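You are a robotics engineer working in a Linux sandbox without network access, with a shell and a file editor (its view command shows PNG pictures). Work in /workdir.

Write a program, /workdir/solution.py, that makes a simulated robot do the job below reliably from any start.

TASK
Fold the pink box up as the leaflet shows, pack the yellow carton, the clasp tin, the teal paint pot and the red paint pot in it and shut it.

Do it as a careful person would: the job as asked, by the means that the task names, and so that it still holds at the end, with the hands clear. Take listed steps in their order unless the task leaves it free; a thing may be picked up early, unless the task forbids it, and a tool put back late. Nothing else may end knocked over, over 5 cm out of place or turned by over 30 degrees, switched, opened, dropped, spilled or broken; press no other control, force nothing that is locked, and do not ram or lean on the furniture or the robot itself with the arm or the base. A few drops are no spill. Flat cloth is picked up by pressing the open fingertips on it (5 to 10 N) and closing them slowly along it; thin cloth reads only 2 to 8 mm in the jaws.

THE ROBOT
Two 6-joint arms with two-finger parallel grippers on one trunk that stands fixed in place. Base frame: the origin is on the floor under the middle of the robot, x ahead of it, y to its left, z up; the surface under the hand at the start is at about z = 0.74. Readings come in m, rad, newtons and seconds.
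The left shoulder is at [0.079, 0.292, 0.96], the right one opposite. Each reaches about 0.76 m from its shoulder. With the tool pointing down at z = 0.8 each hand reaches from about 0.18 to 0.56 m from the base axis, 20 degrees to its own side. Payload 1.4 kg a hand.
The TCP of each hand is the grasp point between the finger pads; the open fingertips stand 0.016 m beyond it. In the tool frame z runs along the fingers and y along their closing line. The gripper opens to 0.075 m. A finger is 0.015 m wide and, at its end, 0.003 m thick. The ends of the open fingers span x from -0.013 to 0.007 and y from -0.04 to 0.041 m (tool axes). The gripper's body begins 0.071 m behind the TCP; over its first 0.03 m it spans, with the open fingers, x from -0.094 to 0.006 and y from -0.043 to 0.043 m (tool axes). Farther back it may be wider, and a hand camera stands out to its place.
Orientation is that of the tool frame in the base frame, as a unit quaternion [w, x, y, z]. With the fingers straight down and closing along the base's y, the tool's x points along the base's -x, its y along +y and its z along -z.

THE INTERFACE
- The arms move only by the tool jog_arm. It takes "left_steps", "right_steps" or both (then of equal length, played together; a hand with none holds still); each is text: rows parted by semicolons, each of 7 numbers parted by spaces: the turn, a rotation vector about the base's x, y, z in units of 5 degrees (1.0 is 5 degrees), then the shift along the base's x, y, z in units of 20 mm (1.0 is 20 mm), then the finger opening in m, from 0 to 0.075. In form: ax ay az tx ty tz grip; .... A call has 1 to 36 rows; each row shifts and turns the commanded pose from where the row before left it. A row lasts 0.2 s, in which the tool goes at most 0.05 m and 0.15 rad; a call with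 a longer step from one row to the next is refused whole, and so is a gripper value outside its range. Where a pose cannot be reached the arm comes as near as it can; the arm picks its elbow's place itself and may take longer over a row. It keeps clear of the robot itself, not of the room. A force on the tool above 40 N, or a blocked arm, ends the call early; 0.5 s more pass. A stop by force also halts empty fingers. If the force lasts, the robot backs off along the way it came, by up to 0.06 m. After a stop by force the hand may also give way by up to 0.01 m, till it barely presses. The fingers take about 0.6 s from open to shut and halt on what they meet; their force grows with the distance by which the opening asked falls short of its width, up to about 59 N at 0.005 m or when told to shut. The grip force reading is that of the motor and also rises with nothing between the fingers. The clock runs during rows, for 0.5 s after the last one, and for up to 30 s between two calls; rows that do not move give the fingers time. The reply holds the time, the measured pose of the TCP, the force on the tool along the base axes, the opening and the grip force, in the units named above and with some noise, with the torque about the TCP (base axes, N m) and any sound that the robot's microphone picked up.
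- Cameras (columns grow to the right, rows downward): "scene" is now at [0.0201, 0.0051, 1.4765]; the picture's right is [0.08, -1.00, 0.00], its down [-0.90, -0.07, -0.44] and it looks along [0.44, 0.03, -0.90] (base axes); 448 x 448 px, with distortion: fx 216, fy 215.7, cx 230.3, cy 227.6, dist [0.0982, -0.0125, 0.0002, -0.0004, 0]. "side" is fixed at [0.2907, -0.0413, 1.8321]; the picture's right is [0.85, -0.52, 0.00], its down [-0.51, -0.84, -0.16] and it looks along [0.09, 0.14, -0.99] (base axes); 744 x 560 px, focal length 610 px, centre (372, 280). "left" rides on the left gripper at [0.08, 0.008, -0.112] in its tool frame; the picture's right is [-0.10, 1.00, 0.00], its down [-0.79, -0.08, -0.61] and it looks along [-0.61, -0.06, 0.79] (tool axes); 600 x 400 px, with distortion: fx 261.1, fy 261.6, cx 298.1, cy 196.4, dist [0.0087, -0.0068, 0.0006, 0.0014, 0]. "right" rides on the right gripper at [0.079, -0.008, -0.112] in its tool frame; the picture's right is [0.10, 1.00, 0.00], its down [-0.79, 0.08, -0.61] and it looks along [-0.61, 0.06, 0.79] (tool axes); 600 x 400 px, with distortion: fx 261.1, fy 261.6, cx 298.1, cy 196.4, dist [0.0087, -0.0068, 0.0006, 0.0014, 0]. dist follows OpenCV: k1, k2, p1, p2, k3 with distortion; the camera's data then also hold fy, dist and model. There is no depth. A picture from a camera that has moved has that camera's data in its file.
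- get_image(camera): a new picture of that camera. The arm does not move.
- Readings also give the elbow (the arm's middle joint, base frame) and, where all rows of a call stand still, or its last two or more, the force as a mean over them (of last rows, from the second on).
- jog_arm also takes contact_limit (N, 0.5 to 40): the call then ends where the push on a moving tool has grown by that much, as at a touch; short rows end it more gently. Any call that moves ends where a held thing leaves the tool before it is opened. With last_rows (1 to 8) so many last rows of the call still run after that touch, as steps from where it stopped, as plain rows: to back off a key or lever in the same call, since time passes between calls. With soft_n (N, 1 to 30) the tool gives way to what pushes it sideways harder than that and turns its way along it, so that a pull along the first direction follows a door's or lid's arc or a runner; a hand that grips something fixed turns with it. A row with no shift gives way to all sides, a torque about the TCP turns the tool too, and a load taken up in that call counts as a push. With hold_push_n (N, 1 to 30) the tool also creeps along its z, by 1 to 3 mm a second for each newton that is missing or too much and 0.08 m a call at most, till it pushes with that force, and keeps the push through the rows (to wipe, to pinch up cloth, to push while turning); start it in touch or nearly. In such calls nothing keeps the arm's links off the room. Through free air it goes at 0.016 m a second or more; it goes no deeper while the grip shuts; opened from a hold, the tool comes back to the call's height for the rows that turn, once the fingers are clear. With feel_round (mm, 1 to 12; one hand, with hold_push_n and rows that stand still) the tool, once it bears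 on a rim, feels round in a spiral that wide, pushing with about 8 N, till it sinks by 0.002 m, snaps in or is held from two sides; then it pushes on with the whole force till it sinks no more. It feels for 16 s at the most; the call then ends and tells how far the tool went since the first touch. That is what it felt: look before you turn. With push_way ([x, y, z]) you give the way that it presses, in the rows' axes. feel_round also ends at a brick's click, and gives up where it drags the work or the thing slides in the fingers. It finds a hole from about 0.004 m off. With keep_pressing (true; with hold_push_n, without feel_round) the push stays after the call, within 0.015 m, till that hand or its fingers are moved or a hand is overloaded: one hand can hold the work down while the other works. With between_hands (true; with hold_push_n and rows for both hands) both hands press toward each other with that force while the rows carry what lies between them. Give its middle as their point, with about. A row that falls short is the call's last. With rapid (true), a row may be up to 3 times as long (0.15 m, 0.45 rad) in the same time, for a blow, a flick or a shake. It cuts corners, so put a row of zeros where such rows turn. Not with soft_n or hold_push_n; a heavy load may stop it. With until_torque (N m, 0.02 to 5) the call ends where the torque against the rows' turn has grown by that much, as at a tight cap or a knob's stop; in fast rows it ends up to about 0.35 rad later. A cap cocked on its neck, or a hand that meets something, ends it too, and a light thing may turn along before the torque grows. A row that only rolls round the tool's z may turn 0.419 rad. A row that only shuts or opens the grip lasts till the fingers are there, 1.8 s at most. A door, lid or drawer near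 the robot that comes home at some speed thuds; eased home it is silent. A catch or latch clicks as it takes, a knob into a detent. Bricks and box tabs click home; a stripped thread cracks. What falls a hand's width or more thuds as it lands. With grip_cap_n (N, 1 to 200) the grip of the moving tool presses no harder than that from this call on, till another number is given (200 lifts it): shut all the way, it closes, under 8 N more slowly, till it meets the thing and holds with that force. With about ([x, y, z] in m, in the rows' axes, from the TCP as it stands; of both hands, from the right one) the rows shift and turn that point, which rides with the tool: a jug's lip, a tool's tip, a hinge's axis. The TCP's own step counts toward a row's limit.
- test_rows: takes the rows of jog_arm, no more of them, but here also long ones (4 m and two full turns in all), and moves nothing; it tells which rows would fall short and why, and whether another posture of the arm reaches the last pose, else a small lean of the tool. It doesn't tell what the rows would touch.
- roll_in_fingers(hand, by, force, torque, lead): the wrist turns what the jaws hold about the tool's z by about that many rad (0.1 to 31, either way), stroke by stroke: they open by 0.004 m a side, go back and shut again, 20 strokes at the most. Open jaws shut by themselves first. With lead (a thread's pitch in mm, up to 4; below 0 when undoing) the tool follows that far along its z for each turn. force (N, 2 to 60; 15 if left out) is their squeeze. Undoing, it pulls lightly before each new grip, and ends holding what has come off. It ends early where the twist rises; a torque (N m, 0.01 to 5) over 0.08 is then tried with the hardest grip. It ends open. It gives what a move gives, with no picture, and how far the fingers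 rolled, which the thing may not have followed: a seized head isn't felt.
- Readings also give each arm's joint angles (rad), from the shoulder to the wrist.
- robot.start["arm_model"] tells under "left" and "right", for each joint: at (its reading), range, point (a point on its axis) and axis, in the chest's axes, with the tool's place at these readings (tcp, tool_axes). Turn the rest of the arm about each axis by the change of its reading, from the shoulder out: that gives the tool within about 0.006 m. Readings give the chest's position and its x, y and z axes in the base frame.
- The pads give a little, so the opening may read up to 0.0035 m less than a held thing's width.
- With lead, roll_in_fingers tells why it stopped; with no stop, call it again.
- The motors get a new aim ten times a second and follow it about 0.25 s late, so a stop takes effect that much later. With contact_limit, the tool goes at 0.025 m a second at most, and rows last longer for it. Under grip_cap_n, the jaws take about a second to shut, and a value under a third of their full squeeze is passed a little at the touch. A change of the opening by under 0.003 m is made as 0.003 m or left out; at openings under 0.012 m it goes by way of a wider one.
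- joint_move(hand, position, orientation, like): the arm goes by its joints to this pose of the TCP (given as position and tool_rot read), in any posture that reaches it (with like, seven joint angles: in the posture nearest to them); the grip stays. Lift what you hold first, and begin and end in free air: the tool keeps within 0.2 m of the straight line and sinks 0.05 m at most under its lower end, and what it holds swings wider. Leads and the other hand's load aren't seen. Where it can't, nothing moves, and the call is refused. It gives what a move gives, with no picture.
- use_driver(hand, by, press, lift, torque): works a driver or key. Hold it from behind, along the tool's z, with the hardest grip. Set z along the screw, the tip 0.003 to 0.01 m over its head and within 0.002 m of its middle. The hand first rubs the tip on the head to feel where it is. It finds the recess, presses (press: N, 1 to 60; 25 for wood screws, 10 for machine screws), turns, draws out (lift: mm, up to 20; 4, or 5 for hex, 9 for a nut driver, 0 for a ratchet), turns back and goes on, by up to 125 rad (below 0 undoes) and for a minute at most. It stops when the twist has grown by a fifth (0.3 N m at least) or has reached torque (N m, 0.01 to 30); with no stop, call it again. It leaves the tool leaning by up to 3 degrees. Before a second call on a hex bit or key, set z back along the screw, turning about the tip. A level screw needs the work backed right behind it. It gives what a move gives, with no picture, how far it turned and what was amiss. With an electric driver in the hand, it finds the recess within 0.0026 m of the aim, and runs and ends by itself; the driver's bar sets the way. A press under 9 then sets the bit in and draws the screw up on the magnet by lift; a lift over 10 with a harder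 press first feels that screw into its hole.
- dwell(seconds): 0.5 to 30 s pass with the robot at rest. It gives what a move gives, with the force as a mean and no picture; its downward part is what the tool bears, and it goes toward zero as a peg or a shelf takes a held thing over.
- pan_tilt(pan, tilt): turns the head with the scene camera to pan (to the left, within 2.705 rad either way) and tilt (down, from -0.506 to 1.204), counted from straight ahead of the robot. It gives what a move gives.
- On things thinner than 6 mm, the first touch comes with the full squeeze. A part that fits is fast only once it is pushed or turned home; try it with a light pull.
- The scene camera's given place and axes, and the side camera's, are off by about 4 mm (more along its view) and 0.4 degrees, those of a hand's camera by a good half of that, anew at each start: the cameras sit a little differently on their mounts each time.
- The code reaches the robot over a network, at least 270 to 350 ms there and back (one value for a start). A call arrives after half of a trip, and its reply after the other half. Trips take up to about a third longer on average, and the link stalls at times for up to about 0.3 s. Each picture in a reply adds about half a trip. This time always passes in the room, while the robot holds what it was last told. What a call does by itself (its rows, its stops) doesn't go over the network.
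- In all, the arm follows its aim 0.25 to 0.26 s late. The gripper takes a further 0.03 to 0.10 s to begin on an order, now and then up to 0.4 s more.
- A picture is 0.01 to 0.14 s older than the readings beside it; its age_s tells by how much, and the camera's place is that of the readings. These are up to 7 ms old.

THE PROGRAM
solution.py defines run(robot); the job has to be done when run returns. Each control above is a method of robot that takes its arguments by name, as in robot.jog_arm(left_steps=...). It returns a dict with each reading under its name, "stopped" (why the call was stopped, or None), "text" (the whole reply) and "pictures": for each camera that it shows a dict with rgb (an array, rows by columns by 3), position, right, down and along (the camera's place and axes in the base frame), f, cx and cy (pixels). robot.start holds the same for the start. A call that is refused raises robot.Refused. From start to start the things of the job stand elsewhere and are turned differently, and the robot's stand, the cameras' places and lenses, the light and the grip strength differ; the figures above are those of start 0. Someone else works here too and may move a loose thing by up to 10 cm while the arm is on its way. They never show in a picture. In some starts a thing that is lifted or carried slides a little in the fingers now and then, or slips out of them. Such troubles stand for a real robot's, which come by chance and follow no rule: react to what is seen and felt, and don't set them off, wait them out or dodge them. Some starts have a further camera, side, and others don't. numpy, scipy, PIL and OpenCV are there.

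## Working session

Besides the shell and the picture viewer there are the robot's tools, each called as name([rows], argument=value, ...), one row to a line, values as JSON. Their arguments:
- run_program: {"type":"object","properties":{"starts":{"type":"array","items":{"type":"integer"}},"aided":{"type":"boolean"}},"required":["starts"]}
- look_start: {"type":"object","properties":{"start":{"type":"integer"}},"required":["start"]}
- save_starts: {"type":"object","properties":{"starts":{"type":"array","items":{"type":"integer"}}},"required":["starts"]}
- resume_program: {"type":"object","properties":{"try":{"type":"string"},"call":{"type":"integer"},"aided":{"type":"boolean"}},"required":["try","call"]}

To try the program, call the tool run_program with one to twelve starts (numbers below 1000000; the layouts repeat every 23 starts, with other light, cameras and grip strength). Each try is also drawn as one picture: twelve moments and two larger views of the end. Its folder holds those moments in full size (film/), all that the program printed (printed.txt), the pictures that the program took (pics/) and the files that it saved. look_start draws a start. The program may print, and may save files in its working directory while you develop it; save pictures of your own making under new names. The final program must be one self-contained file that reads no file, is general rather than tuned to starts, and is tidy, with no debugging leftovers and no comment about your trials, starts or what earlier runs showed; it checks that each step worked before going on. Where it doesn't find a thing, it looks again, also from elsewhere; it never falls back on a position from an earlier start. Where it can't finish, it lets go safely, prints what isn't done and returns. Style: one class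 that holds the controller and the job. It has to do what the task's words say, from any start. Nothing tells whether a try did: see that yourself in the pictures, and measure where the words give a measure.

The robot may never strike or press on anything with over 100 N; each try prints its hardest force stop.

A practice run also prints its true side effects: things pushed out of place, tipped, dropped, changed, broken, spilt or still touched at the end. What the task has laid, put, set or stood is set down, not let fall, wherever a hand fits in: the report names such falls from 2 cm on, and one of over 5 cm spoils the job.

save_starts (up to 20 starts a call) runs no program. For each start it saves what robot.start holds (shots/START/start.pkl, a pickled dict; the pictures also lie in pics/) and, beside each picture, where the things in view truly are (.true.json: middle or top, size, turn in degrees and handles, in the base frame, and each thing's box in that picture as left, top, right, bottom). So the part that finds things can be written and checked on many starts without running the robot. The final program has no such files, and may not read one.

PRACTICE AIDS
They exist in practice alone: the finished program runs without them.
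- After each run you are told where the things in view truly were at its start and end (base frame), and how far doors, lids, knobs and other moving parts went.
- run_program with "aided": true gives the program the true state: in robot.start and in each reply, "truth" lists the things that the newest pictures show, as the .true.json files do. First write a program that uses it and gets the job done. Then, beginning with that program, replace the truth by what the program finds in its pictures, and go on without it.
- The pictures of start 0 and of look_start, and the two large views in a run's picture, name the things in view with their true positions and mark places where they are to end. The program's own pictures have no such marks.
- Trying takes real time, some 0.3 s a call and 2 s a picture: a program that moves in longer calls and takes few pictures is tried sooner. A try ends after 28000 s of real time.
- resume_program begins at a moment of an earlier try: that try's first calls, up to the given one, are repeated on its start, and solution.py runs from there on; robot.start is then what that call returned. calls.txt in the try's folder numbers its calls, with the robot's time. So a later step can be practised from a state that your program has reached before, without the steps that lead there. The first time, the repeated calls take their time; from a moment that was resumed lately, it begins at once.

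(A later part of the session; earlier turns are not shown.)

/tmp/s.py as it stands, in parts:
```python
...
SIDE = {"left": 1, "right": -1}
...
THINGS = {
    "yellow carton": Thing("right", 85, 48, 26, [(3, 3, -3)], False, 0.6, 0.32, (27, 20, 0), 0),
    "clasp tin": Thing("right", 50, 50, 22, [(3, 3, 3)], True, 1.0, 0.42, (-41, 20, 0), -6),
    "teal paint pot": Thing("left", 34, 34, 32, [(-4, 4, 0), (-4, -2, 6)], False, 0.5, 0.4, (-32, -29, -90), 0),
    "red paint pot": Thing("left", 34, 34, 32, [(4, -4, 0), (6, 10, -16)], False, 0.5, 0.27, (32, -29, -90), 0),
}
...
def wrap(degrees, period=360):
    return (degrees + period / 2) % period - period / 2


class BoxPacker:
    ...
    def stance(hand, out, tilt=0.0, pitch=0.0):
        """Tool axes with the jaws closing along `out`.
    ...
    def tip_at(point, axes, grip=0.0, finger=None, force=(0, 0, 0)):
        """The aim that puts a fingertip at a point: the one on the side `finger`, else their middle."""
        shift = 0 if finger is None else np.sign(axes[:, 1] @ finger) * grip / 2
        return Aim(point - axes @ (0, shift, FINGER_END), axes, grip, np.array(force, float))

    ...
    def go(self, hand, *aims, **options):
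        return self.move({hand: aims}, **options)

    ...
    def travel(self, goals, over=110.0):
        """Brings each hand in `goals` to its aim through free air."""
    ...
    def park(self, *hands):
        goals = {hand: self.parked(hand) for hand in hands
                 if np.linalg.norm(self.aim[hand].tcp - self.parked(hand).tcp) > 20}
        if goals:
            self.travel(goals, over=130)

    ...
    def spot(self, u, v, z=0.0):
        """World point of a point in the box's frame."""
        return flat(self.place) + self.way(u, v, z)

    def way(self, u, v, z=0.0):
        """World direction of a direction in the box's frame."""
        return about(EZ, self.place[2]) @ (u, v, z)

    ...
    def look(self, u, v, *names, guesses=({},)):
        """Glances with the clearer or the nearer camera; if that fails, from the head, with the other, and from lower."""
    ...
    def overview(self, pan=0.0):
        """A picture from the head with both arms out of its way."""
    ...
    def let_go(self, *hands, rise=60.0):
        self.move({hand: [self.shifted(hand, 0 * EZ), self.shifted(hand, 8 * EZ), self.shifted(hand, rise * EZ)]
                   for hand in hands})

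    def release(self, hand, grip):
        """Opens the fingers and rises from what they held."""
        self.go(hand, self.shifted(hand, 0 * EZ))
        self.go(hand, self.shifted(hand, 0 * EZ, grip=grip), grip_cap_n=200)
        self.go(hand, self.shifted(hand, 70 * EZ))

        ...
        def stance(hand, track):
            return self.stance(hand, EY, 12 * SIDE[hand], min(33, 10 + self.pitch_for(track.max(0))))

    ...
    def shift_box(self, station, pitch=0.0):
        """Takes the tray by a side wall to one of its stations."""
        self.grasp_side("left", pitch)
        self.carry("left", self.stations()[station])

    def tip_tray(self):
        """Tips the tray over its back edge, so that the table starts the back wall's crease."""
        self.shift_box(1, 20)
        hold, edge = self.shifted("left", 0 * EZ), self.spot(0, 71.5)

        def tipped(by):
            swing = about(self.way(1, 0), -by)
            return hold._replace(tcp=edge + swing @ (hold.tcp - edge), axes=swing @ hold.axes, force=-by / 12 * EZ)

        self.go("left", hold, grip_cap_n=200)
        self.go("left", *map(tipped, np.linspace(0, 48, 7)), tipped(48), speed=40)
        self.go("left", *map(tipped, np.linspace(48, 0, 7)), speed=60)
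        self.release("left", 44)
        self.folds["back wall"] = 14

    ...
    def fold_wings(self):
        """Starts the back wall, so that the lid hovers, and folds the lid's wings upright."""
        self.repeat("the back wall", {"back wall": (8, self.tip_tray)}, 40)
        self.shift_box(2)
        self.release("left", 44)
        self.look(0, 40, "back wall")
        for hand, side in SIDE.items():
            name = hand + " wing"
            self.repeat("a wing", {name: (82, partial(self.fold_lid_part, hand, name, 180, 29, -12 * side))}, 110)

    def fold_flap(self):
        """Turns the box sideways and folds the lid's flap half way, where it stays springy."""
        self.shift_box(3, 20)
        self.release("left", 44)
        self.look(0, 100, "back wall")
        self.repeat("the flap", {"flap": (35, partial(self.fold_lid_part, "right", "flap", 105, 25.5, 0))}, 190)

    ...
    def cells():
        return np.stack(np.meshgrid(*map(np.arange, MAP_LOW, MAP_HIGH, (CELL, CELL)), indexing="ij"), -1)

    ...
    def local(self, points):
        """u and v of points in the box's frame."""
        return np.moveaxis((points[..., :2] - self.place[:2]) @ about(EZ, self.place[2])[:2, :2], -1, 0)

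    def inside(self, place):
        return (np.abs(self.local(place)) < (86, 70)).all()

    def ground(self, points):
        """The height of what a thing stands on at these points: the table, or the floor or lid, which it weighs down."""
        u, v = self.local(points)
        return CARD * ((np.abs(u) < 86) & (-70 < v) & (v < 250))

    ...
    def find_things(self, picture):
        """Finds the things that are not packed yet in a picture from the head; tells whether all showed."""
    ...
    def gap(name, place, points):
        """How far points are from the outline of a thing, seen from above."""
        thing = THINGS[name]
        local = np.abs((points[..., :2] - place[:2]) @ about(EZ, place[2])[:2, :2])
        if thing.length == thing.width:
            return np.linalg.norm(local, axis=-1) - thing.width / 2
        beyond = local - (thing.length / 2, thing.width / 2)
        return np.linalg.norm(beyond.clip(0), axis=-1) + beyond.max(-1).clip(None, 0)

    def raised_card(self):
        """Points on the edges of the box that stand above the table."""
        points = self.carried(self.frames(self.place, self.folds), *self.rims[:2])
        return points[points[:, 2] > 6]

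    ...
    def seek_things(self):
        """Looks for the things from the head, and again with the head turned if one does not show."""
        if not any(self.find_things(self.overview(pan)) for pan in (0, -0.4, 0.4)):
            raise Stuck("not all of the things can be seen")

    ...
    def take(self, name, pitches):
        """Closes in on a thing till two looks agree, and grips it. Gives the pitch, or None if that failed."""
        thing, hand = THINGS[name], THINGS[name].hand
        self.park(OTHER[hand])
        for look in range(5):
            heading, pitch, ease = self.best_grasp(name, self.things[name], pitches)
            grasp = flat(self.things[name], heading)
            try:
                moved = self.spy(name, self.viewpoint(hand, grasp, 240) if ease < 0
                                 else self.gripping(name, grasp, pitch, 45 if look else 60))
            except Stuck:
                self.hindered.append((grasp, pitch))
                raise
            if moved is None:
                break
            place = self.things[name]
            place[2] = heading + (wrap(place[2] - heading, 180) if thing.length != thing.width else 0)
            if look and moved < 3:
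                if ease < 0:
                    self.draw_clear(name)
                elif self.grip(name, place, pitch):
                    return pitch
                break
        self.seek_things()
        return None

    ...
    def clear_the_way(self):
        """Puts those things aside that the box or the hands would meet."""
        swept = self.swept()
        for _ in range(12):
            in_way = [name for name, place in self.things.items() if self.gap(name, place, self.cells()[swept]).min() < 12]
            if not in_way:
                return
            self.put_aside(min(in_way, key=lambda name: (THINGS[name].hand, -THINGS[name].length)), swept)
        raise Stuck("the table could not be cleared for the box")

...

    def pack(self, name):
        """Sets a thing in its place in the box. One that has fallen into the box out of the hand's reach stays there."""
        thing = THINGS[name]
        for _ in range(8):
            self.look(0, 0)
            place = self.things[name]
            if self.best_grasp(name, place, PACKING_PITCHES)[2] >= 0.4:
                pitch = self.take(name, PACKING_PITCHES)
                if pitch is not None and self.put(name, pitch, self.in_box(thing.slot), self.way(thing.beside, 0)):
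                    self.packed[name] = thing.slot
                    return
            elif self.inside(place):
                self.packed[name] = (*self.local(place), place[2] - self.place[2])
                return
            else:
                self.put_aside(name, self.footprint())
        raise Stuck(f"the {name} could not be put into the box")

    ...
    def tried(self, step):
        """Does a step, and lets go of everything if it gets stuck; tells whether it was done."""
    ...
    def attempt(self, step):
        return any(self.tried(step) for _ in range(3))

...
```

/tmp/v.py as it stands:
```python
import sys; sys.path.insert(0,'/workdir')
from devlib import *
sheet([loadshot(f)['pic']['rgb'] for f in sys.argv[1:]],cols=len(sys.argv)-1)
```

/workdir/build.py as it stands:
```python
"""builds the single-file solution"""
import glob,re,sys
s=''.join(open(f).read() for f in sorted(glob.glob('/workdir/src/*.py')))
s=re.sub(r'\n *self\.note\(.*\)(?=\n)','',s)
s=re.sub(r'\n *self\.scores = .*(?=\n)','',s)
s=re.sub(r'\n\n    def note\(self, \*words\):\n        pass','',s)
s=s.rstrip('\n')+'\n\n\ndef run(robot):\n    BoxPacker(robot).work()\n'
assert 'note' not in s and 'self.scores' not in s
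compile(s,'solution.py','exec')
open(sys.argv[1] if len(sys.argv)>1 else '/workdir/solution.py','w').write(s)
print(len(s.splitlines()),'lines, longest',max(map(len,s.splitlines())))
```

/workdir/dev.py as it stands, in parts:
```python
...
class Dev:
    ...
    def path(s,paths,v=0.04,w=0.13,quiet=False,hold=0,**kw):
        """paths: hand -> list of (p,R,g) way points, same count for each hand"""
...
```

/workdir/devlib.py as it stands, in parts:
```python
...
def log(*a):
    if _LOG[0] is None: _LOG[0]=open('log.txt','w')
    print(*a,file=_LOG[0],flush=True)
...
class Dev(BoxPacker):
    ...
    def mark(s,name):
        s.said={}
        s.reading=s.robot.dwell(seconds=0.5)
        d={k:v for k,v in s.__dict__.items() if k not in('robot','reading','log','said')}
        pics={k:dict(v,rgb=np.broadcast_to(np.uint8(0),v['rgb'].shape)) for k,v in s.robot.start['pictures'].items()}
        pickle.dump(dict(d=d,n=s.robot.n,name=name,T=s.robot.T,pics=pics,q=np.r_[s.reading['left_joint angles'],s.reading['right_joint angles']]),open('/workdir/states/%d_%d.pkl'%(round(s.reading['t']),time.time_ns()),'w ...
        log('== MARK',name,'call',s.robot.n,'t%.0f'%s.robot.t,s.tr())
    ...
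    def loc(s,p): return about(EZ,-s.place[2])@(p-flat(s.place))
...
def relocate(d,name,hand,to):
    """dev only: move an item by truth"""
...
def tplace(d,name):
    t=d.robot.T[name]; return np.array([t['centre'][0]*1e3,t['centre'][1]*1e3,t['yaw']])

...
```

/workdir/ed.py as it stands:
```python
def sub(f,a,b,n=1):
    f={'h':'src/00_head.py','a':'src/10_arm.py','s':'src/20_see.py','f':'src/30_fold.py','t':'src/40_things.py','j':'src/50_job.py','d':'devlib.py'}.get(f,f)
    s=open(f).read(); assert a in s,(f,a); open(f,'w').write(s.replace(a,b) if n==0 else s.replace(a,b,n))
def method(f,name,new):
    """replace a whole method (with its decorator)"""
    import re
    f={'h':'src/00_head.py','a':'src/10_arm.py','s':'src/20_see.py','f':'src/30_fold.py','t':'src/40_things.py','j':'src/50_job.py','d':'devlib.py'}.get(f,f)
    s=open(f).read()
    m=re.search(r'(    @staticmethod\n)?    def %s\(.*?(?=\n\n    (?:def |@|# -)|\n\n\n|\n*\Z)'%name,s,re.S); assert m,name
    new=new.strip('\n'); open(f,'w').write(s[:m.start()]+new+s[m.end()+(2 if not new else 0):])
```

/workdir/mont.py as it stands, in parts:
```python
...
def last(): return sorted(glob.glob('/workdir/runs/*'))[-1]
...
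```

View /workdir/v/m.png

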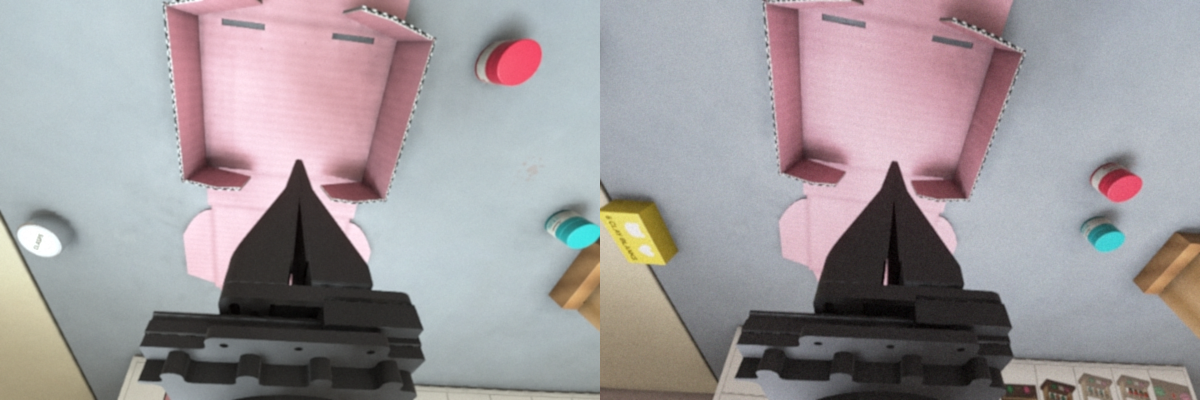

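```bash
cd /workdir; cat > /tmp/e.py <<'E'
import sys; sys.path.insert(0,'/workdir')
from ed import *
sub('f','''    def tip_tray(self):''','''    def set_box(self, station, pitch, v):
        """Leaves the tray at a station and looks at it from over a point of its middle line."""
        self.shift_box(station, pitch)
        self.release("left", 44)
        self.look(0, v, "back wall")

    def tip_tray(self):''')
sub('f','''        self.shift_box(2)
        self.release("left", 44)
        self.look(0, 40, "back wall")
''','''        self.set_box(2, 0, 40)
''')
sub('f','''        self.shift_box(3, 20)
        self.release("left", 44)
        self.look(0, 100, "back wall")
''','''        self.set_box(3, 20, 100)
''')
sub('t','''            in_way = [name for name, place in self.things.items() if self.gap(name, place, self.cells()[swept]).min() < 12]
''','''            in_way = [name for name, place in self.things.items()
                      if self.gap(name, place, self.cells()[swept]).min() < 12 and not self.inside(place)]
''')
sub('t','''    def pack(self, name):''','''    def under_lid(self, name):
        """Whether a thing on the table stands under the open lid or right against it."""
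        card, place = self.raised_card(), self.things[name]
        return not self.ground(place) and self.gap(name, place, card[self.local(card)[1] > 116]).min(initial=99) < 12

    def uncover(self):
        """Swings the open lid ahead, seeks the things, puts aside what was under it, and swings it back.

        Once the tin is packed, the fingers have no room on the side wall, and the things are only sought.
        """
        if "clasp tin" in self.packed:
            self.seek_things()
            return
        self.set_box(2, 20, 40)
        self.seek_things()
        self.clear_the_way()
        self.set_box(3, 20, 100)

    def pack(self, name):''')
sub('t','''        thing = THINGS[name]
        for _ in range(8):
            self.look(0, 0)
''','''        thing, patience = THINGS[name], len(self.misses[name]) + 2
        for _ in range(8):
            if thing.hand == "right" and (self.under_lid(name) or len(self.misses[name]) >= patience):
                self.uncover()
                patience = len(self.misses[name]) + 3
            self.look(0, 0)
''')
sub('j','''            self.seek_things()
            for name in THINGS:''','''            if abs(wrap(self.place[2] - 180)) > 30 or not self.find_things(self.overview()):
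                self.uncover()
            for name in THINGS:''')
open('devlib.py','a').write('''
def shove(d,name,u,v,yaw_too=True):
    """dev only: push an item (by truth) under the lid's end, to (u, v) in the box frame"""
    d.park(*SIDE); w=THINGS[name].width/2
    relocate(d,name,'right',d.spot(u,345))
    R=d.stance('right',d.way(0,1),55,10)
    d.travel({'right':d.tip_at(d.spot(u,345+w+15,8),R)})
    d.go('right',d.tip_at(d.spot(u,v+w+1,8),R),speed=40)
    d.go('right',d.tip_at(d.spot(u,350,8),R),speed=80); d.let_go('right'); d.park(*SIDE)
    log('SHOVED',name,d.loc(tplace(d,name)*(1,1,0)))
''')
E
python /tmp/e.py; python build.py /tmp/s.py; grep -n "def tplace" -A3 devlib.py; cat > solution.py <<'E'
import sys; sys.path.insert(0,'/workdir')
from devlib import *
def run(robot):
    d=Dev(robot); name='yellow carton'
    relocate(d,name,'right',(400,-345,0)); d.last[name]=np.array([400.,-345,0])
    d.seek_things(); shove(d,name,45,272); d.mark('shoved')
    d.tried(partial(d.pack,name)); d.attempt(d.pack_all); d.mark('pack_all'); d.attempt(d.close); d.mark('close')
E
```

```text
1812 lines, longest 125
127:def tplace(d,name):
128-    t=d.robot.T[name]; return np.array([t['centre'][0]*1e3,t['centre'][1]*1e3,t['yaw']])
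129-
130-def play(robot,first=None,last=None,fine=()):
```

resume_program(try="099_start167", call=372, aided=true)

```text
start 167: the program ran to its end; ended at 1136 s after 201 calls; force stops 0; side effects: none; picture: runs/102_start167/film.png
truly, at the start (base frame, m): pink box middle [0.42, -0.022, 0.741], turned -106.0 degrees; yellow carton middle [0.284, -0.298, 0.753], turned -34.0 degrees; pink box inside top [0.422, -0.023, 0.743], turned -106.0 degrees; clasp tin middle [0.523, -0.281, 0.751], turned -56.0 degrees; teal paint pot middle [0.553, 0.125, 0.756], turned 108.0 degrees; red paint pot middle [0.29, 0.164, 0.756], turned -164.0 degrees; pink box inner wall middle [0.281, 0.018, 0.741], turned to 0.0 degrees (shut 90.0, open 0.0); pink box wall top middle [0.305, 0.011, 0.741], turned to -0.0 degrees (shut 90.0, open 0.0); pink box right side middle [0.39, -0.127, 0.741], turned to 0.0 degrees (shut 90.0, open 0.0); pink box front wall middle [0.33, 0.004, 0.741], turned to -0.0 degrees (shut 90.0, open 0.0); pink box left front ear middle [0.358, 0.11, 0.741], turned to -0.0 degrees (shut 90.0, open 0.0); pink box right front ear middle [0.297, -0.1, 0.741], turned to -0.0 degrees (shut 90.0, open 0.0); pink box right back ear middle [0.48, -0.153, 0.741], turned to 0.0 degrees (shut 90.0, open 0.0); pink box left side middle [0.451, 0.083, 0.741], turned to 0.0 degrees (shut 90.0, open 0.0); pink box back wall middle [0.511, -0.048, 0.741], turned to -0.0 degrees (shut 90.0, open 0.0); pink box right lid wing middle [0.572, -0.169, 0.741], turned to 0.0 degrees (shut 90.0, open 0.0)
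truly, at the end (base frame, m): pink box middle [0.392, 0.034, 0.741], turned -180.0 degrees; yellow carton middle [0.367, 0.014, 0.756], turned 0.0 degrees; pink box inside top [0.392, 0.032, 0.743], turned -180.0 degrees; clasp tin middle [0.436, 0.013, 0.754], turned -56.0 degrees; teal paint pot middle [0.423, 0.064, 0.759], turned 33.0 degrees; red paint pot middle [0.36, 0.064, 0.759], turned 167.0 degrees; pink box lid middle [0.392, 0.027, 0.785], turned to 94.3 degrees (shut 90.0, open 0.0); pink box wall top middle [0.392, 0.102, 0.787], turned to 81.1 degrees (shut 90.0, open 0.0); pink box right lid wing middle [0.313, 0.028, 0.768], turned to 100.2 degrees (shut 90.0, open 0.0); pink box right side middle [0.305, 0.033, 0.764], turned to 89.5 degrees (shut 90.0, open 0.0); pink box lid flap middle [0.392, 0.094, 0.765], turned to 85.4 degrees (shut 90.0, open 0.0); pink box inner wall middle [0.392, 0.098, 0.765], turned to 97.9 degrees (shut 90.0, open 0.0); pink box right front ear middle [0.334, 0.102, 0.764], turned to 89.6 degrees (shut 90.0, open 0.0); pink box right back ear middle [0.331, -0.035, 0.764], turned to 89.4 degrees (shut 90.0, open 0.0); pink box front wall middle [0.392, 0.105, 0.764], turned to 89.4 degrees (shut 90.0, open 0.0); pink box back wall middle [0.393, -0.039, 0.764], turned to 87.3 degrees (shut 90.0, open 0.0)
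truly, parts that move: pink box inner wall turns from 90 (shut) to 0 (open) degrees: 0 at the start, 0 to 108.8 on the way, 97.9 at the end; pink box wall top turns from 90 (shut) to 0 (open) degrees: -0 at the start, -0 to 98 on the way, 81.1 at the end; pink box right side turns from 90 (shut) to 0 (open) degrees: 0 at the start, 0 to 148.3 on the way, 89.5 at the end; pink box front wall turns from 90 (shut) to 0 (open) degrees: -0 at the start, -0 to 90.7 on the way, 89.4 at the end; pink box left front ear turns from 90 (shut) to 0 (open) degrees: -0 at the start, -25.7 to 148.3 on the way, 89.6 at the end; pink box right front ear turns from 90 (shut) to 0 (open) degrees: -0 at the start, -34.1 to 152.8 on the way, 89.6 at the end; pink box right back ear turns from 90 (shut) to 0 (open) degrees: 0 at the start, -34 to 165.1 on the way, 89.4 at the end; pink box left side turns from 90 (shut) to 0 (open) degrees: 0 at the start, 0 to 145.5 on the way, 89.9 at the end
yellow carton w 47.5 -> [0.399, -0.342, 0.753] 0
yellow carton w 47.5 -> [0.357, -0.318, 0.753] 0
```

```bash
cd /workdir; grep -v "^#[0-9]* t[0-9]* \(settle\|release\|travel<park\|travel<glance\|travel<swing\)" runs/102_start167/log.txt | sed -n '/SHOVED/,/seen clasp/p' | cut -c1-170 | head -70; python /tmp/v.py $(ls runs/102_start167/shot_*.pkl | sed -n 2,4p)
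```

```text
SHOVED yellow carton [ 36.7 274.6   0. ]
== MARK shoved call 398 t776 RFE=90 WT=81 RW=100 FL=54 | 393 27 1 y-179 t0
   LOOK #400 share 0.88 [ 399.9   27.2 -178.9] err [6.9 0.2 0.1] 
#401 t784 travel<spy<take r tip [  0.3 369.6  65.4] err [ 1.8 -0.8 -0.6] F [0 0 3] w70  | 393 27 1 y-179 t0
   note seen yellow carton [ 369.5 -258.    -8. ] 0.43 93.11 T [ 365. -251.  -12.]
   note head yellow carton [ 373.  -254.5  -12. ] 0.5 T [ 365. -251.  -12.]
#409 t810 travel<grasp_side<shift_box l tip [-85.8  18.8  15.1] err [ 0.8 -1.2  1.1] F [ 2 -1  2] w44  | 393 27 1 y-179 t0
#410 t813 travel<grasp_side<shift_box l tip [-86.5  20.8  12.4] err [ 0.   0.7 -1.6] F [ 5 -4  2] w44  | 393 27 1 y-179 t0
#412 t817 grasp_side<shift_box<set_box l tip [-85.8  19.4  12.5] err [ 0.6 -0.6 -1.5] F [1 0 0] w2  | 391 27 2 y-179 t0
#413 t822 carry<shift_box<set_box l tip [ 27.8 -24.1  12.4] err [-1.6  0.8 -1.7] F [-1 -1  1] w2  | 348 -34 2 y-91 t0
   LOOK #420 share 0.97 [352.  -34.8 -89.7] err [ 5.  -1.8  0.3] BW 17/15
#426 t858 travel<spy<take r tip [217.1  20.4  64.8] err [-1.4  0.1 -1.3] F [0 1 3] w70  | 347 -33 1 y-90 t0
   note seen yellow carton [ 371.5 -253.5  -12. ] 0.76 1.12 T [ 365. -251.  -12.]
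#430 t863 travel<spy<take r tip [216.8  17.6  50.2] err [-2.1 -1.6 -0.9] F [ 0 -1  1] w70  | 347 -33 1 y-90 t0
   note seen yellow carton [ 371.5 -253.5  -12. ] 0.76 0.0 T [ 365. -251.  -12.]
#433 t866 grip<take<put_aside r tip [218.7  19.    6. ] err [-0.3 -0.3 -0.1] F [-1  0  3] w70  | 347 -33 1 y-90 t0
#434 t869 grip<take<put_aside r tip [217.9  18.    5.3] err [-1.1 -1.2 -0.8] F [0 0 1] w47  | 347 -33 1 y-90 t0
#435 t873 bring<put<put_aside r tip [382.2 -12.4  47.5] err [ 1.1 -1.3 -1.6] F [-2 -2  0] w47  | 347 -33 1 y-90 t0
#438 t877 bring<put<put_aside r tip [381.  -10.6  13.1] err [-0.1  0.5  1. ] F [0 0 2] w47  | 347 -33 1 y-90 t0
#439 t878 bring<put<put_aside r tip [381.1 -11.3   6.7] err [-0.  -0.1  0.6] F [-1 -1  1] w47  | 347 -33 1 y-90 t0
#444 t888 travel<grasp_side<shift_box l tip [-86.   21.9  11.6] err [ 0.5  1.8 -2.5] F [ 1 -1  3] w44  | 347 -33 1 y-90 t0
#447 t893 grasp_side<shift_box<set_box l tip [-86.3  20.1  15. ] err [0.2 0.1 1. ] F [1 3 0] w2  | 347 -33 1 y-90 t0
#448 t899 carry<shift_box<set_box l tip [-38.3 133.1  15.8] err [ 0.8 -1.5  1.8] F [-5 -7  1] w2  | 391 26 3 y180 t1
   LOOK #455 share 0.89 [ 394.7   26.2 -179.8] err [   2.7    0.2 -359.8] BW 15/15
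   LOOK #457 share 0.87 [ 398.2   25.8 -180.2] err [   6.2   -0.2 -360.2] 
#458 t921 travel<spy<take r tip [ 56.1 440.5  63.9] err [ 2.4 -1.5 -2.1] F [0 1 3] w70  | 392 26 1 y180 t0
   note seen yellow carton [ 342.5 -418.     0. ] 0.75 2.06 T [ 337. -415.    0.]
#463 t926 travel<spy<take r tip [ 55.9 441.8  50.3] err [ 2.7 -2.1 -0.7] F [0 1 2] w70  | 392 26 1 y180 t0
   note seen yellow carton [ 342.5 -417.5    0. ] 0.75 0.5 T [ 337. -415.    0.]
#466 t930 grip<take<pack r tip [ 53.7 443.3   5.7] err [ 0.6 -0.2 -0.4] F [0 0 3] w70  | 392 26 1 y180 t0
#467 t933 grip<take<pack r tip [ 53.7 443.5   5.2] err [ 0.5 -0.  -0.9] F [-1  0  1] w47  | 392 26 1 y180 t0
#468 t938 bring<put<pack r tip [28.3 19.1 71.5] err [ 2.3 -0.8 -2.3] F [4 4 0] w47  | 392 26 1 y180 t0
#472 t944 bring<put<pack r tip [24.7 20.  14.3] err [-1.3  0.  -0.3] F [3 2 1] w47  | 392 26 1 y180 t0
#473 t945 bring<put<pack r tip [24.6 19.4  9.6] err [-1.4 -0.6  1. ] F [0 0 1] w47  | 392 26 1 y180 t0
   LOOK #483 share 0.87 [ 398.6   25.7 -180.2] err [   6.6   -0.3 -360.2] 
#484 t970 travel<spy<take r tip [-149.8  342.8   66.5] err [ 2.4 -0.8  0.5] F [0 0 3] w72  | 392 26 1 y180 t0
   note seen clasp tin [ 547. -321.    0.] 0.72 2.92 T [ 541. -318.  -56.]
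```

View /workdir/v/m.png

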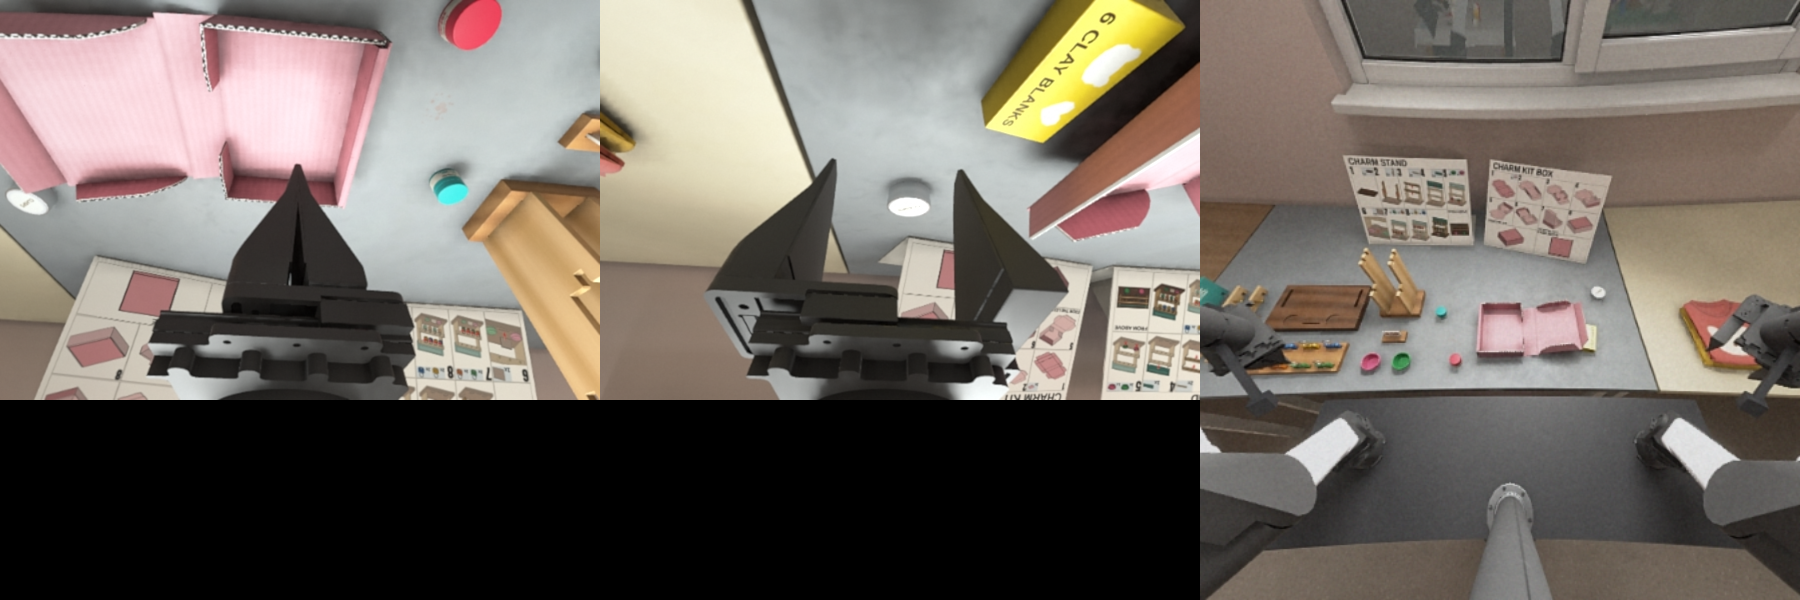

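```bash
cd /workdir && ls && wc -l src/*.py && cat stub.py && cat solution.py | head -50 && cat devlib.py
```

```text
__pycache__
bench.py
bench2.py
bench3.py
bench4.py
bench_ears.py
build.py
chk1.py
chk2.py
cmpb.py
dev.py
devlib.py
dry.py
dry2.py
dry3.py
e1.py
e10.py
e11.py
e12.py
e13.py
e14.py
e2.py
e3.py
e4.py
e5.py
e6.py
e7.py
e8.py
e9.py
ed.py
fallback_071.py
fallback_091.py
fallback_098.py
fit0.py
fitbody.py
inbox.py
lat.py
lib.py
mont.py
old
pics
rep.py
rs.py
runs
shots
show.sh
solution.py
src
start0
states
stiff.py
stub.py
t0.py
t1.py
t2.py
t_bias.py
t_bias2.py
t_cal.py
t_cal2.py
t_col.py
t_drop.py
t_ears.py
t_fp.py
t_front.py
t_g.py
t_grasp.py
t_hov.py
t_hov2.py
t_layouts.py
t_map.py
t_match.py
t_scene.py
t_seek.py
t_show.py
t_show2.py
t_show3.py
t_sl2.py
t_sl3.py
t_slack.py
t_slide.py
t_tip.py
t_under.py
t_wing.py
v
v1.py
v2.py
v3.py
v4.py
v5.py
v6.py
v7.py
v8.py
  148 src/00_head.py
  243 src/10_arm.py
  380 src/20_see.py
  517 src/30_fold.py
  434 src/40_things.py
   93 src/50_job.py
 1815 total
import sys; sys.path.insert(0,'/workdir')
from devlib import *
def run(robot):
    play(robot)
import sys; sys.path.insert(0,'/workdir')
from devlib import *
def run(robot):
    d=Dev(robot); name='yellow carton'
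    relocate(d,name,'right',(400,-345,0)); d.last[name]=np.array([400.,-345,0])
    d.seek_things(); shove(d,name,45,272); d.mark('shoved')
    d.tried(partial(d.pack,name)); d.attempt(d.pack_all); d.mark('pack_all'); d.attempt(d.close); d.mark('close')
"""development wrapper: builds box.py from src/, counts calls, prints truth, saves/restores state"""
import glob,pickle,os,sys,numpy as np,cv2,time,importlib.util
from PIL import Image
np.set_printoptions(precision=1,suppress=True,linewidth=220)
SRC=''.join(open(f).read() for f in sorted(glob.glob('/workdir/src/*.py')))
import types,linecache
box=types.ModuleType('box'); sys.modules['box']=box
linecache.cache['box.py']=(len(SRC),None,SRC.splitlines(True),'box.py')
exec(compile(SRC,'box.py','exec'),box.__dict__)
from box import *
AB={'left side':'LS','right side':'RS','left front ear':'LFE','right front ear':'RFE','left back ear':'LBE','right back ear':'RBE','front wall':'FW','wall top':'WT','inner wall':'IW','back wall':'BW','lid':'LID','left wing':'LW','right wing':'RW','flap':'FL'}
_LOG=[None]
def log(*a):
    if _LOG[0] is None: _LOG[0]=open('log.txt','w')
    print(*a,file=_LOG[0],flush=True)
class Proxy:
    watch=False
    def __init__(s,robot): s.r=robot; s.start=robot.start; s.n=0; s.T={}; s.Refused=robot.Refused; s.note(robot.start); s.t=robot.start['t']; s.said=None
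    def note(s,r):
        t=r.get('truth') or []
        s.fresh=t['things'] if isinstance(t,dict) else t
        for x in s.fresh:
            o=s.T.get(x['name'])
            if o and s.watch and x['name'] in list(THINGS)+['pink box'] and np.linalg.norm(np.subtract(o['centre'],x['centre']))>0.02: log('   !! #%d %s moved %s -> %s'%(s.n,x['name'],o['centre'],x['centre']))
        for x in s.fresh: s.T[x['name'].replace('pink box ','').replace('lid wing','wing').replace('lid flap','flap')]=x
    def __getattr__(s,k):
        def f(**kw):
            r=getattr(s.r,k)(**kw); s.n+=1; s.note(r); s.t=r.get('t',s.t); s.last=r
            ex=[l for l in r['text'].split('\n') if l and not l.startswith(('t:','left_','right_','chest','head','left joints','right joints','stops so far'))]
            if ex and k!='get_image': log('   >> #%d'%s.n,' | '.join(ex)[:260])
            return r
        return f
class Dev(BoxPacker):
    def __init__(s,robot):
        p=Proxy(robot); s.log=[]; s.said={}; s.clicks=0
        if robot.start['t']>0.5:
            q=np.r_[robot.start['left_joint angles'],robot.start['right_joint angles']]
            fs=glob.glob('/workdir/states/%d_*.pkl'%round(robot.start['t']))+glob.glob('/workdir/states/%d_*.pkl'%(round(robot.start['t'])-1))
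            d,f=min((np.abs(pickle.load(open(f,'rb'))['q']-q).max()-1e-12*os.path.getmtime(f),f) for f in fs)
            st=pickle.load(open(f,'rb')); s.__dict__.update(st['d']); p.n=st['n']; p.T={**st['T'],**p.T}; p.start=dict(robot.start,pictures=st['pics'])
            s.__dict__.setdefault('hindered',[]); s.__dict__.setdefault('last',dict(s.things)); s.__dict__.setdefault('misses',{k:[] for k in THINGS}); s.packed={k:THINGS[k].slot for k in s.packed}; s.robot=p; s.reading=robot.start; s.rims=s.borders(); log('resumed',st['name'],'#',p.n,'dq %.4f'%d)
        else: super().__init__(p)
    def mark(s,name):
        s.said={}
        s.reading=s.robot.dwell(seconds=0.5)
        d={k:v for k,v in s.__dict__.items() if k not in('robot','reading','log','said')}
        pics={k:dict(v,rgb=np.broadcast_to(np.uint8(0),v['rgb'].shape)) for k,v in s.robot.start['pictures'].items()}
        pickle.dump(dict(d=d,n=s.robot.n,name=name,T=s.robot.T,pics=pics,q=np.r_[s.reading['left_joint angles'],s.reading['right_joint angles']]),open('/workdir/states/%d_%d.pkl'%(round(s.reading['t']),time.time_ns()),'wb'))
        log('== MARK',name,'call',s.robot.n,'t%.0f'%s.robot.t,s.tr())
    def tr(s):
        now={x['name'] for x in s.robot.fresh}; T=s.robot.T
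        o=' '.join('%s=%.0f'%(a,T[k]['now']) for k,a in AB.items() if k in T and T[k]['name'] in now and abs(T[k]['now']-s.said.get(k,0))>1.5)
        s.said.update({k:T[k]['now'] for k in AB if k in T and abs(T[k]['now']-s.said.get(k,0))>1.5})
        b=T.get('pink box')
        return o+(' | %.0f %.0f %.0f y%.0f t%s'%(*np.array(b['centre'])*1e3-ORIGIN,b['yaw'],b['tilt']) if b and 'pink box' in now else '')
    fine=()
    def move(s,paths,*a,**k):
        f=sys._getframe(1)
        while f.f_code.co_name in('go','insist'): f=f.f_back
        if f.f_code.co_name in s.fine and max(map(len,paths.values()))>1 and len(paths)==1:
            (h,aims),=paths.items()
            return all(s.move({h:[a]},**k) for i,a in enumerate(aims) if i==0 or a is not aims[i-1])
        sl={h:min(s.slack(h,x) for x in aims) for h,aims in paths.items()}
        ok=super().move(paths,*a,**k)
        names=[]; f=sys._getframe(1)
        while f and f.f_code.co_filename=='box.py': names.append('%s'%f.f_code.co_name); f=f.f_back
        names=[n for n in names if n not in('go','insist')]
        s.show(*paths,tag='<'.join(names[:3])+('' if ok else ' STOP')+''.join(' SLACK%s=%.2f'%(h[0],v) for h,v in sl.items() if v<0.12))
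        return ok
    def note(s,*w):
        if w[0]=='head' and w[3]>0.6: return
        log('   note',*[np.round(x,2) if isinstance(x,float) else ' '.join('%.2f'%v for v in x.values()) if isinstance(x,dict) else x for x in w],*(['T',tplace(s,w[1])] if len(w)>1 and isinstance(w[1],str) and w[1] in s.robot.T and 'yaw' in s.robot.T[w[1]] else []))
    def measure(s,picture,names):
        ok=super().measure(picture,names); T=s.robot.T
        log('   LOOK #%d'%s.robot.n,'share %.2f'%ok,s.place,*(['err',s.place-tplace(s,'pink box')] if 'pink box' in T else []),' '.join('%s %.0f/%s'%(AB[k],s.folds[k],'%.0f'%T[k]['now'] if k in T else '?') for k in names))
        return ok
    def withdraw(s):
        import traceback
        if sys.exc_info()[0]: log('   TROUBLE #%d'%s.robot.n,repr(sys.exc_info()[1]),[x.name for x in traceback.extract_tb(sys.exc_info()[2])])
        super().withdraw()
    def loc(s,p): return about(EZ,-s.place[2])@(p-flat(s.place))
    def show(s,*hands,tag='',finger=None):
        o=[]
        for h in hands:
            o.append('%s tip %s err %s F %s w%.0f'%(h[0],s.loc(s.tip(h,finger)),about(EZ,-s.place[2])@(s.true_pose(h)[0]-s.aim[h].tcp),np.round(about(EZ,-s.place[2])@s.reading[h+'_contact_force']).astype(int),s.opening(h)))
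        log('#%d t%.0f %s'%(s.robot.n,s.robot.t,tag),*o,s.tr())
    def draw(s,picture,place,folds):
        im=picture['rgb'].copy(); _,_,px,_,lone=s.edges(picture,s.frames(place,folds))
        for u,l in zip(px,lone): cv2.circle(im,tuple(int(round(v)) for v in u),1,(0,200,0) if l else (0,0,255),-1)
        return im
    def shoot(s,camera):
        p=super().shoot(camera); s.last_pic=None
        pickle.dump(dict(pic={k:v for k,v in p.items() if k!='smooth'},place=s.place,folds=s.folds,T=s.robot.T,fresh=[x['name'] for x in s.robot.fresh],cam=camera,aim=s.aim),open('shot_%03d.pkl'%s.robot.n,'wb'))
        return p
def loadshot(f):
    d=pickle.load(open(f,'rb')); d['pic']['smooth']=cv2.GaussianBlur(d['pic']['rgb'].astype(np.float32),(0,0),0.7); return d
def bare():
    b=Dev.__new__(Dev); b.place=np.zeros(3); b.folds=dict.fromkeys(PANELS,0.0); b.rims=b.borders(); b.things={}; return b
def sheet(ims,cols=3,out='/workdir/v/m.png',scale=1):
    ims=[cv2.resize(i,(600,int(i.shape[0]*600/i.shape[1]))) if i.shape[1]!=600 else i for i in ims]; h=max(i.shape[0] for i in ims)
    ims=[np.pad(i,((0,h-i.shape[0]),(0,0),(0,0))) for i in ims]; ims+=[ims[0]*0]*(-len(ims)%cols)
    im=np.vstack([np.hstack(ims[i:i+cols]) for i in range(0,len(ims),cols)])
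    Image.fromarray(cv2.resize(im,None,fx=scale,fy=scale,interpolation=cv2.INTER_AREA)).save(out)
def relocate(d,name,hand,to):
    """dev only: move an item by truth"""
    t=d.robot.T[name]; p=np.array(t['centre'])*1e3-ORIGIN; h=t['size'][2]*1e3; w=t['size'][1]*1e3
    base=np.array([60,300*SIDE[hand],0]); rad=unit(flat(p-base)); pitch=np.clip((np.linalg.norm(flat(p-base))-440)/5,0,38)
    out=about(EZ,t['yaw'])@EY if 'carton' in name else np.cross(EZ,rad)
    R=d.stance(hand,out,0,pitch); a=d.tip_at(flat(p,5),R,min(75,w+24))
    if pitch>5: a=a._replace(tcp=flat(p,max(h/2,17)))
    d.travel({hand:a._replace(tcp=a.tcp+30*EZ)}); d.settle(hand,within=2); d.go(hand,a,speed=80)
    g=a._replace(grip=0); d.go(hand,g,grip_cap_n=15); w2=d.opening(hand)
    to=flat(to,a.tcp[2]); b=g._replace(tcp=to+1*EZ,axes=d.stance(hand,EY,0,pitch))
    d.travel({hand:b._replace(tcp=to+12*EZ)},over=80); d.go(hand,b,speed=40); d.go(hand,b._replace(grip=min(75,w+20)),grip_cap_n=200); d.let_go(hand)
    print(name,'w %.1f'%w2,'->',d.robot.T[name]['centre'],d.robot.T[name]['tilt'])
def lk(d,hand,u,v,folds,**k):
    n=d.look(hand,u,v,folds,**k); print('look',n,d.place,{AB[k]:round(d.folds[k]) for k in folds},'T:',d.tr())
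P0=np.array([[104,7,-145],[105,-20,-146],[82,-20,-133],[-2,15,-59],[3,-53,-62],[3,53,-62],[-88,52,-87],[-94,-55,-80],[6,-59,-114],[6,59,-114],[-69,47,-148],[-94,-55,-120],[0,0,0]],float)
def margin(aim,hand='right'):
    P=P0.copy(); P[4:10,1]+=np.sign(P[4:10,1])*aim.grip/75*17
    if hand=='left': P[:,1]*=-1
    W=aim.tcp+(P+(0,0,16))@aim.axes.T
    return (W[:,0]-157+np.clip(W[:,2]-124,0,None)*3).min()
def state(pat):
    st=pickle.load(open(sorted(glob.glob('/workdir/states/%s_*.pkl'%pat))[-1],'rb')); b=bare(); b.__dict__.update(st['d']); return b

def tplace(d,name):
    t=d.robot.T[name]; return np.array([t['centre'][0]*1e3,t['centre'][1]*1e3,t['yaw']])

def play(robot,first=None,last=None,fine=()):
    import traceback
    d=Dev(robot); d.robot.watch=False; out=[]; d.fine=fine
    steps=list(d.steps().values()); names=[f.__name__ for f in steps]
    k=names.index(first) if first else (names.index(d.done)+1 if hasattr(d,'done') else 0)
    try:
        for f in steps[k:names.index(last)+1 if last else None]:
            n0=d.robot.n
            if not d.attempt(f): raise Stuck('gave up')
            d.done=f.__name__; d.mark(f.__name__); out.append('%s#%d'%(f.__name__,d.robot.n))
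        if not last: d.withdraw()
    except Exception as e:
        log(traceback.format_exc()); out.append('FAIL#%d %s: %r'%(d.robot.n,f.__name__,e))
    print(*out,'t%.0f'%d.robot.t)
    return d

def state_of(run,mark):
    import re
    m=re.search(r'== MARK %s call (\d+) t(\d+)'%mark,open('/workdir/runs/%s/log.txt'%run).read())
    if not m: return None,0
    n,t=int(m[1]),int(m[2]); end=os.path.getmtime('/workdir/runs/%s/log.txt'%run)
    sts=[(abs(os.path.getmtime(f)-end),pickle.load(open(f,'rb'))) for k in (t-1,t,t+1) for f in glob.glob('/workdir/states/%d_*.pkl'%k)]
    st=min((x for x in sts if x[1]['n']==n and x[1]['name']==mark),key=lambda x:x[0])[1]
    b=bare(); b.__dict__.update(st['d']); b.note=lambda *a:None; b.__dict__.setdefault('hindered',[]); b.__dict__.setdefault('last',dict(b.things)); b.__dict__.setdefault('misses',{k:[] for k in THINGS}); return b,n
def shots(run,cam=None,after=0):
    for f in sorted(glob.glob('/workdir/runs/%s/shot_*.pkl'%run),key=lambda f:int(f.split('_')[-1][:-4])):
        n=int(f.split('_')[-1][:-4])
        if n>after:
            d=loadshot(f)
            if cam in (None,d['cam']): yield n,d

def shove(d,name,u,v,yaw_too=True):
    """dev only: push an item (by truth) under the lid's end, to (u, v) in the box frame"""
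    d.park(*SIDE); w=THINGS[name].width/2
    relocate(d,name,'right',d.spot(u,345))
    R=d.stance('right',d.way(0,1),55,10)
    d.travel({'right':d.tip_at(d.spot(u,345+w+15,8),R)})
    d.go('right',d.tip_at(d.spot(u,v+w+1,8),R),speed=40)
    d.go('right',d.tip_at(d.spot(u,350,8),R),speed=80); d.let_go('right'); d.park(*SIDE)
    log('SHOVED',name,d.loc(tplace(d,name)*(1,1,0)))
```

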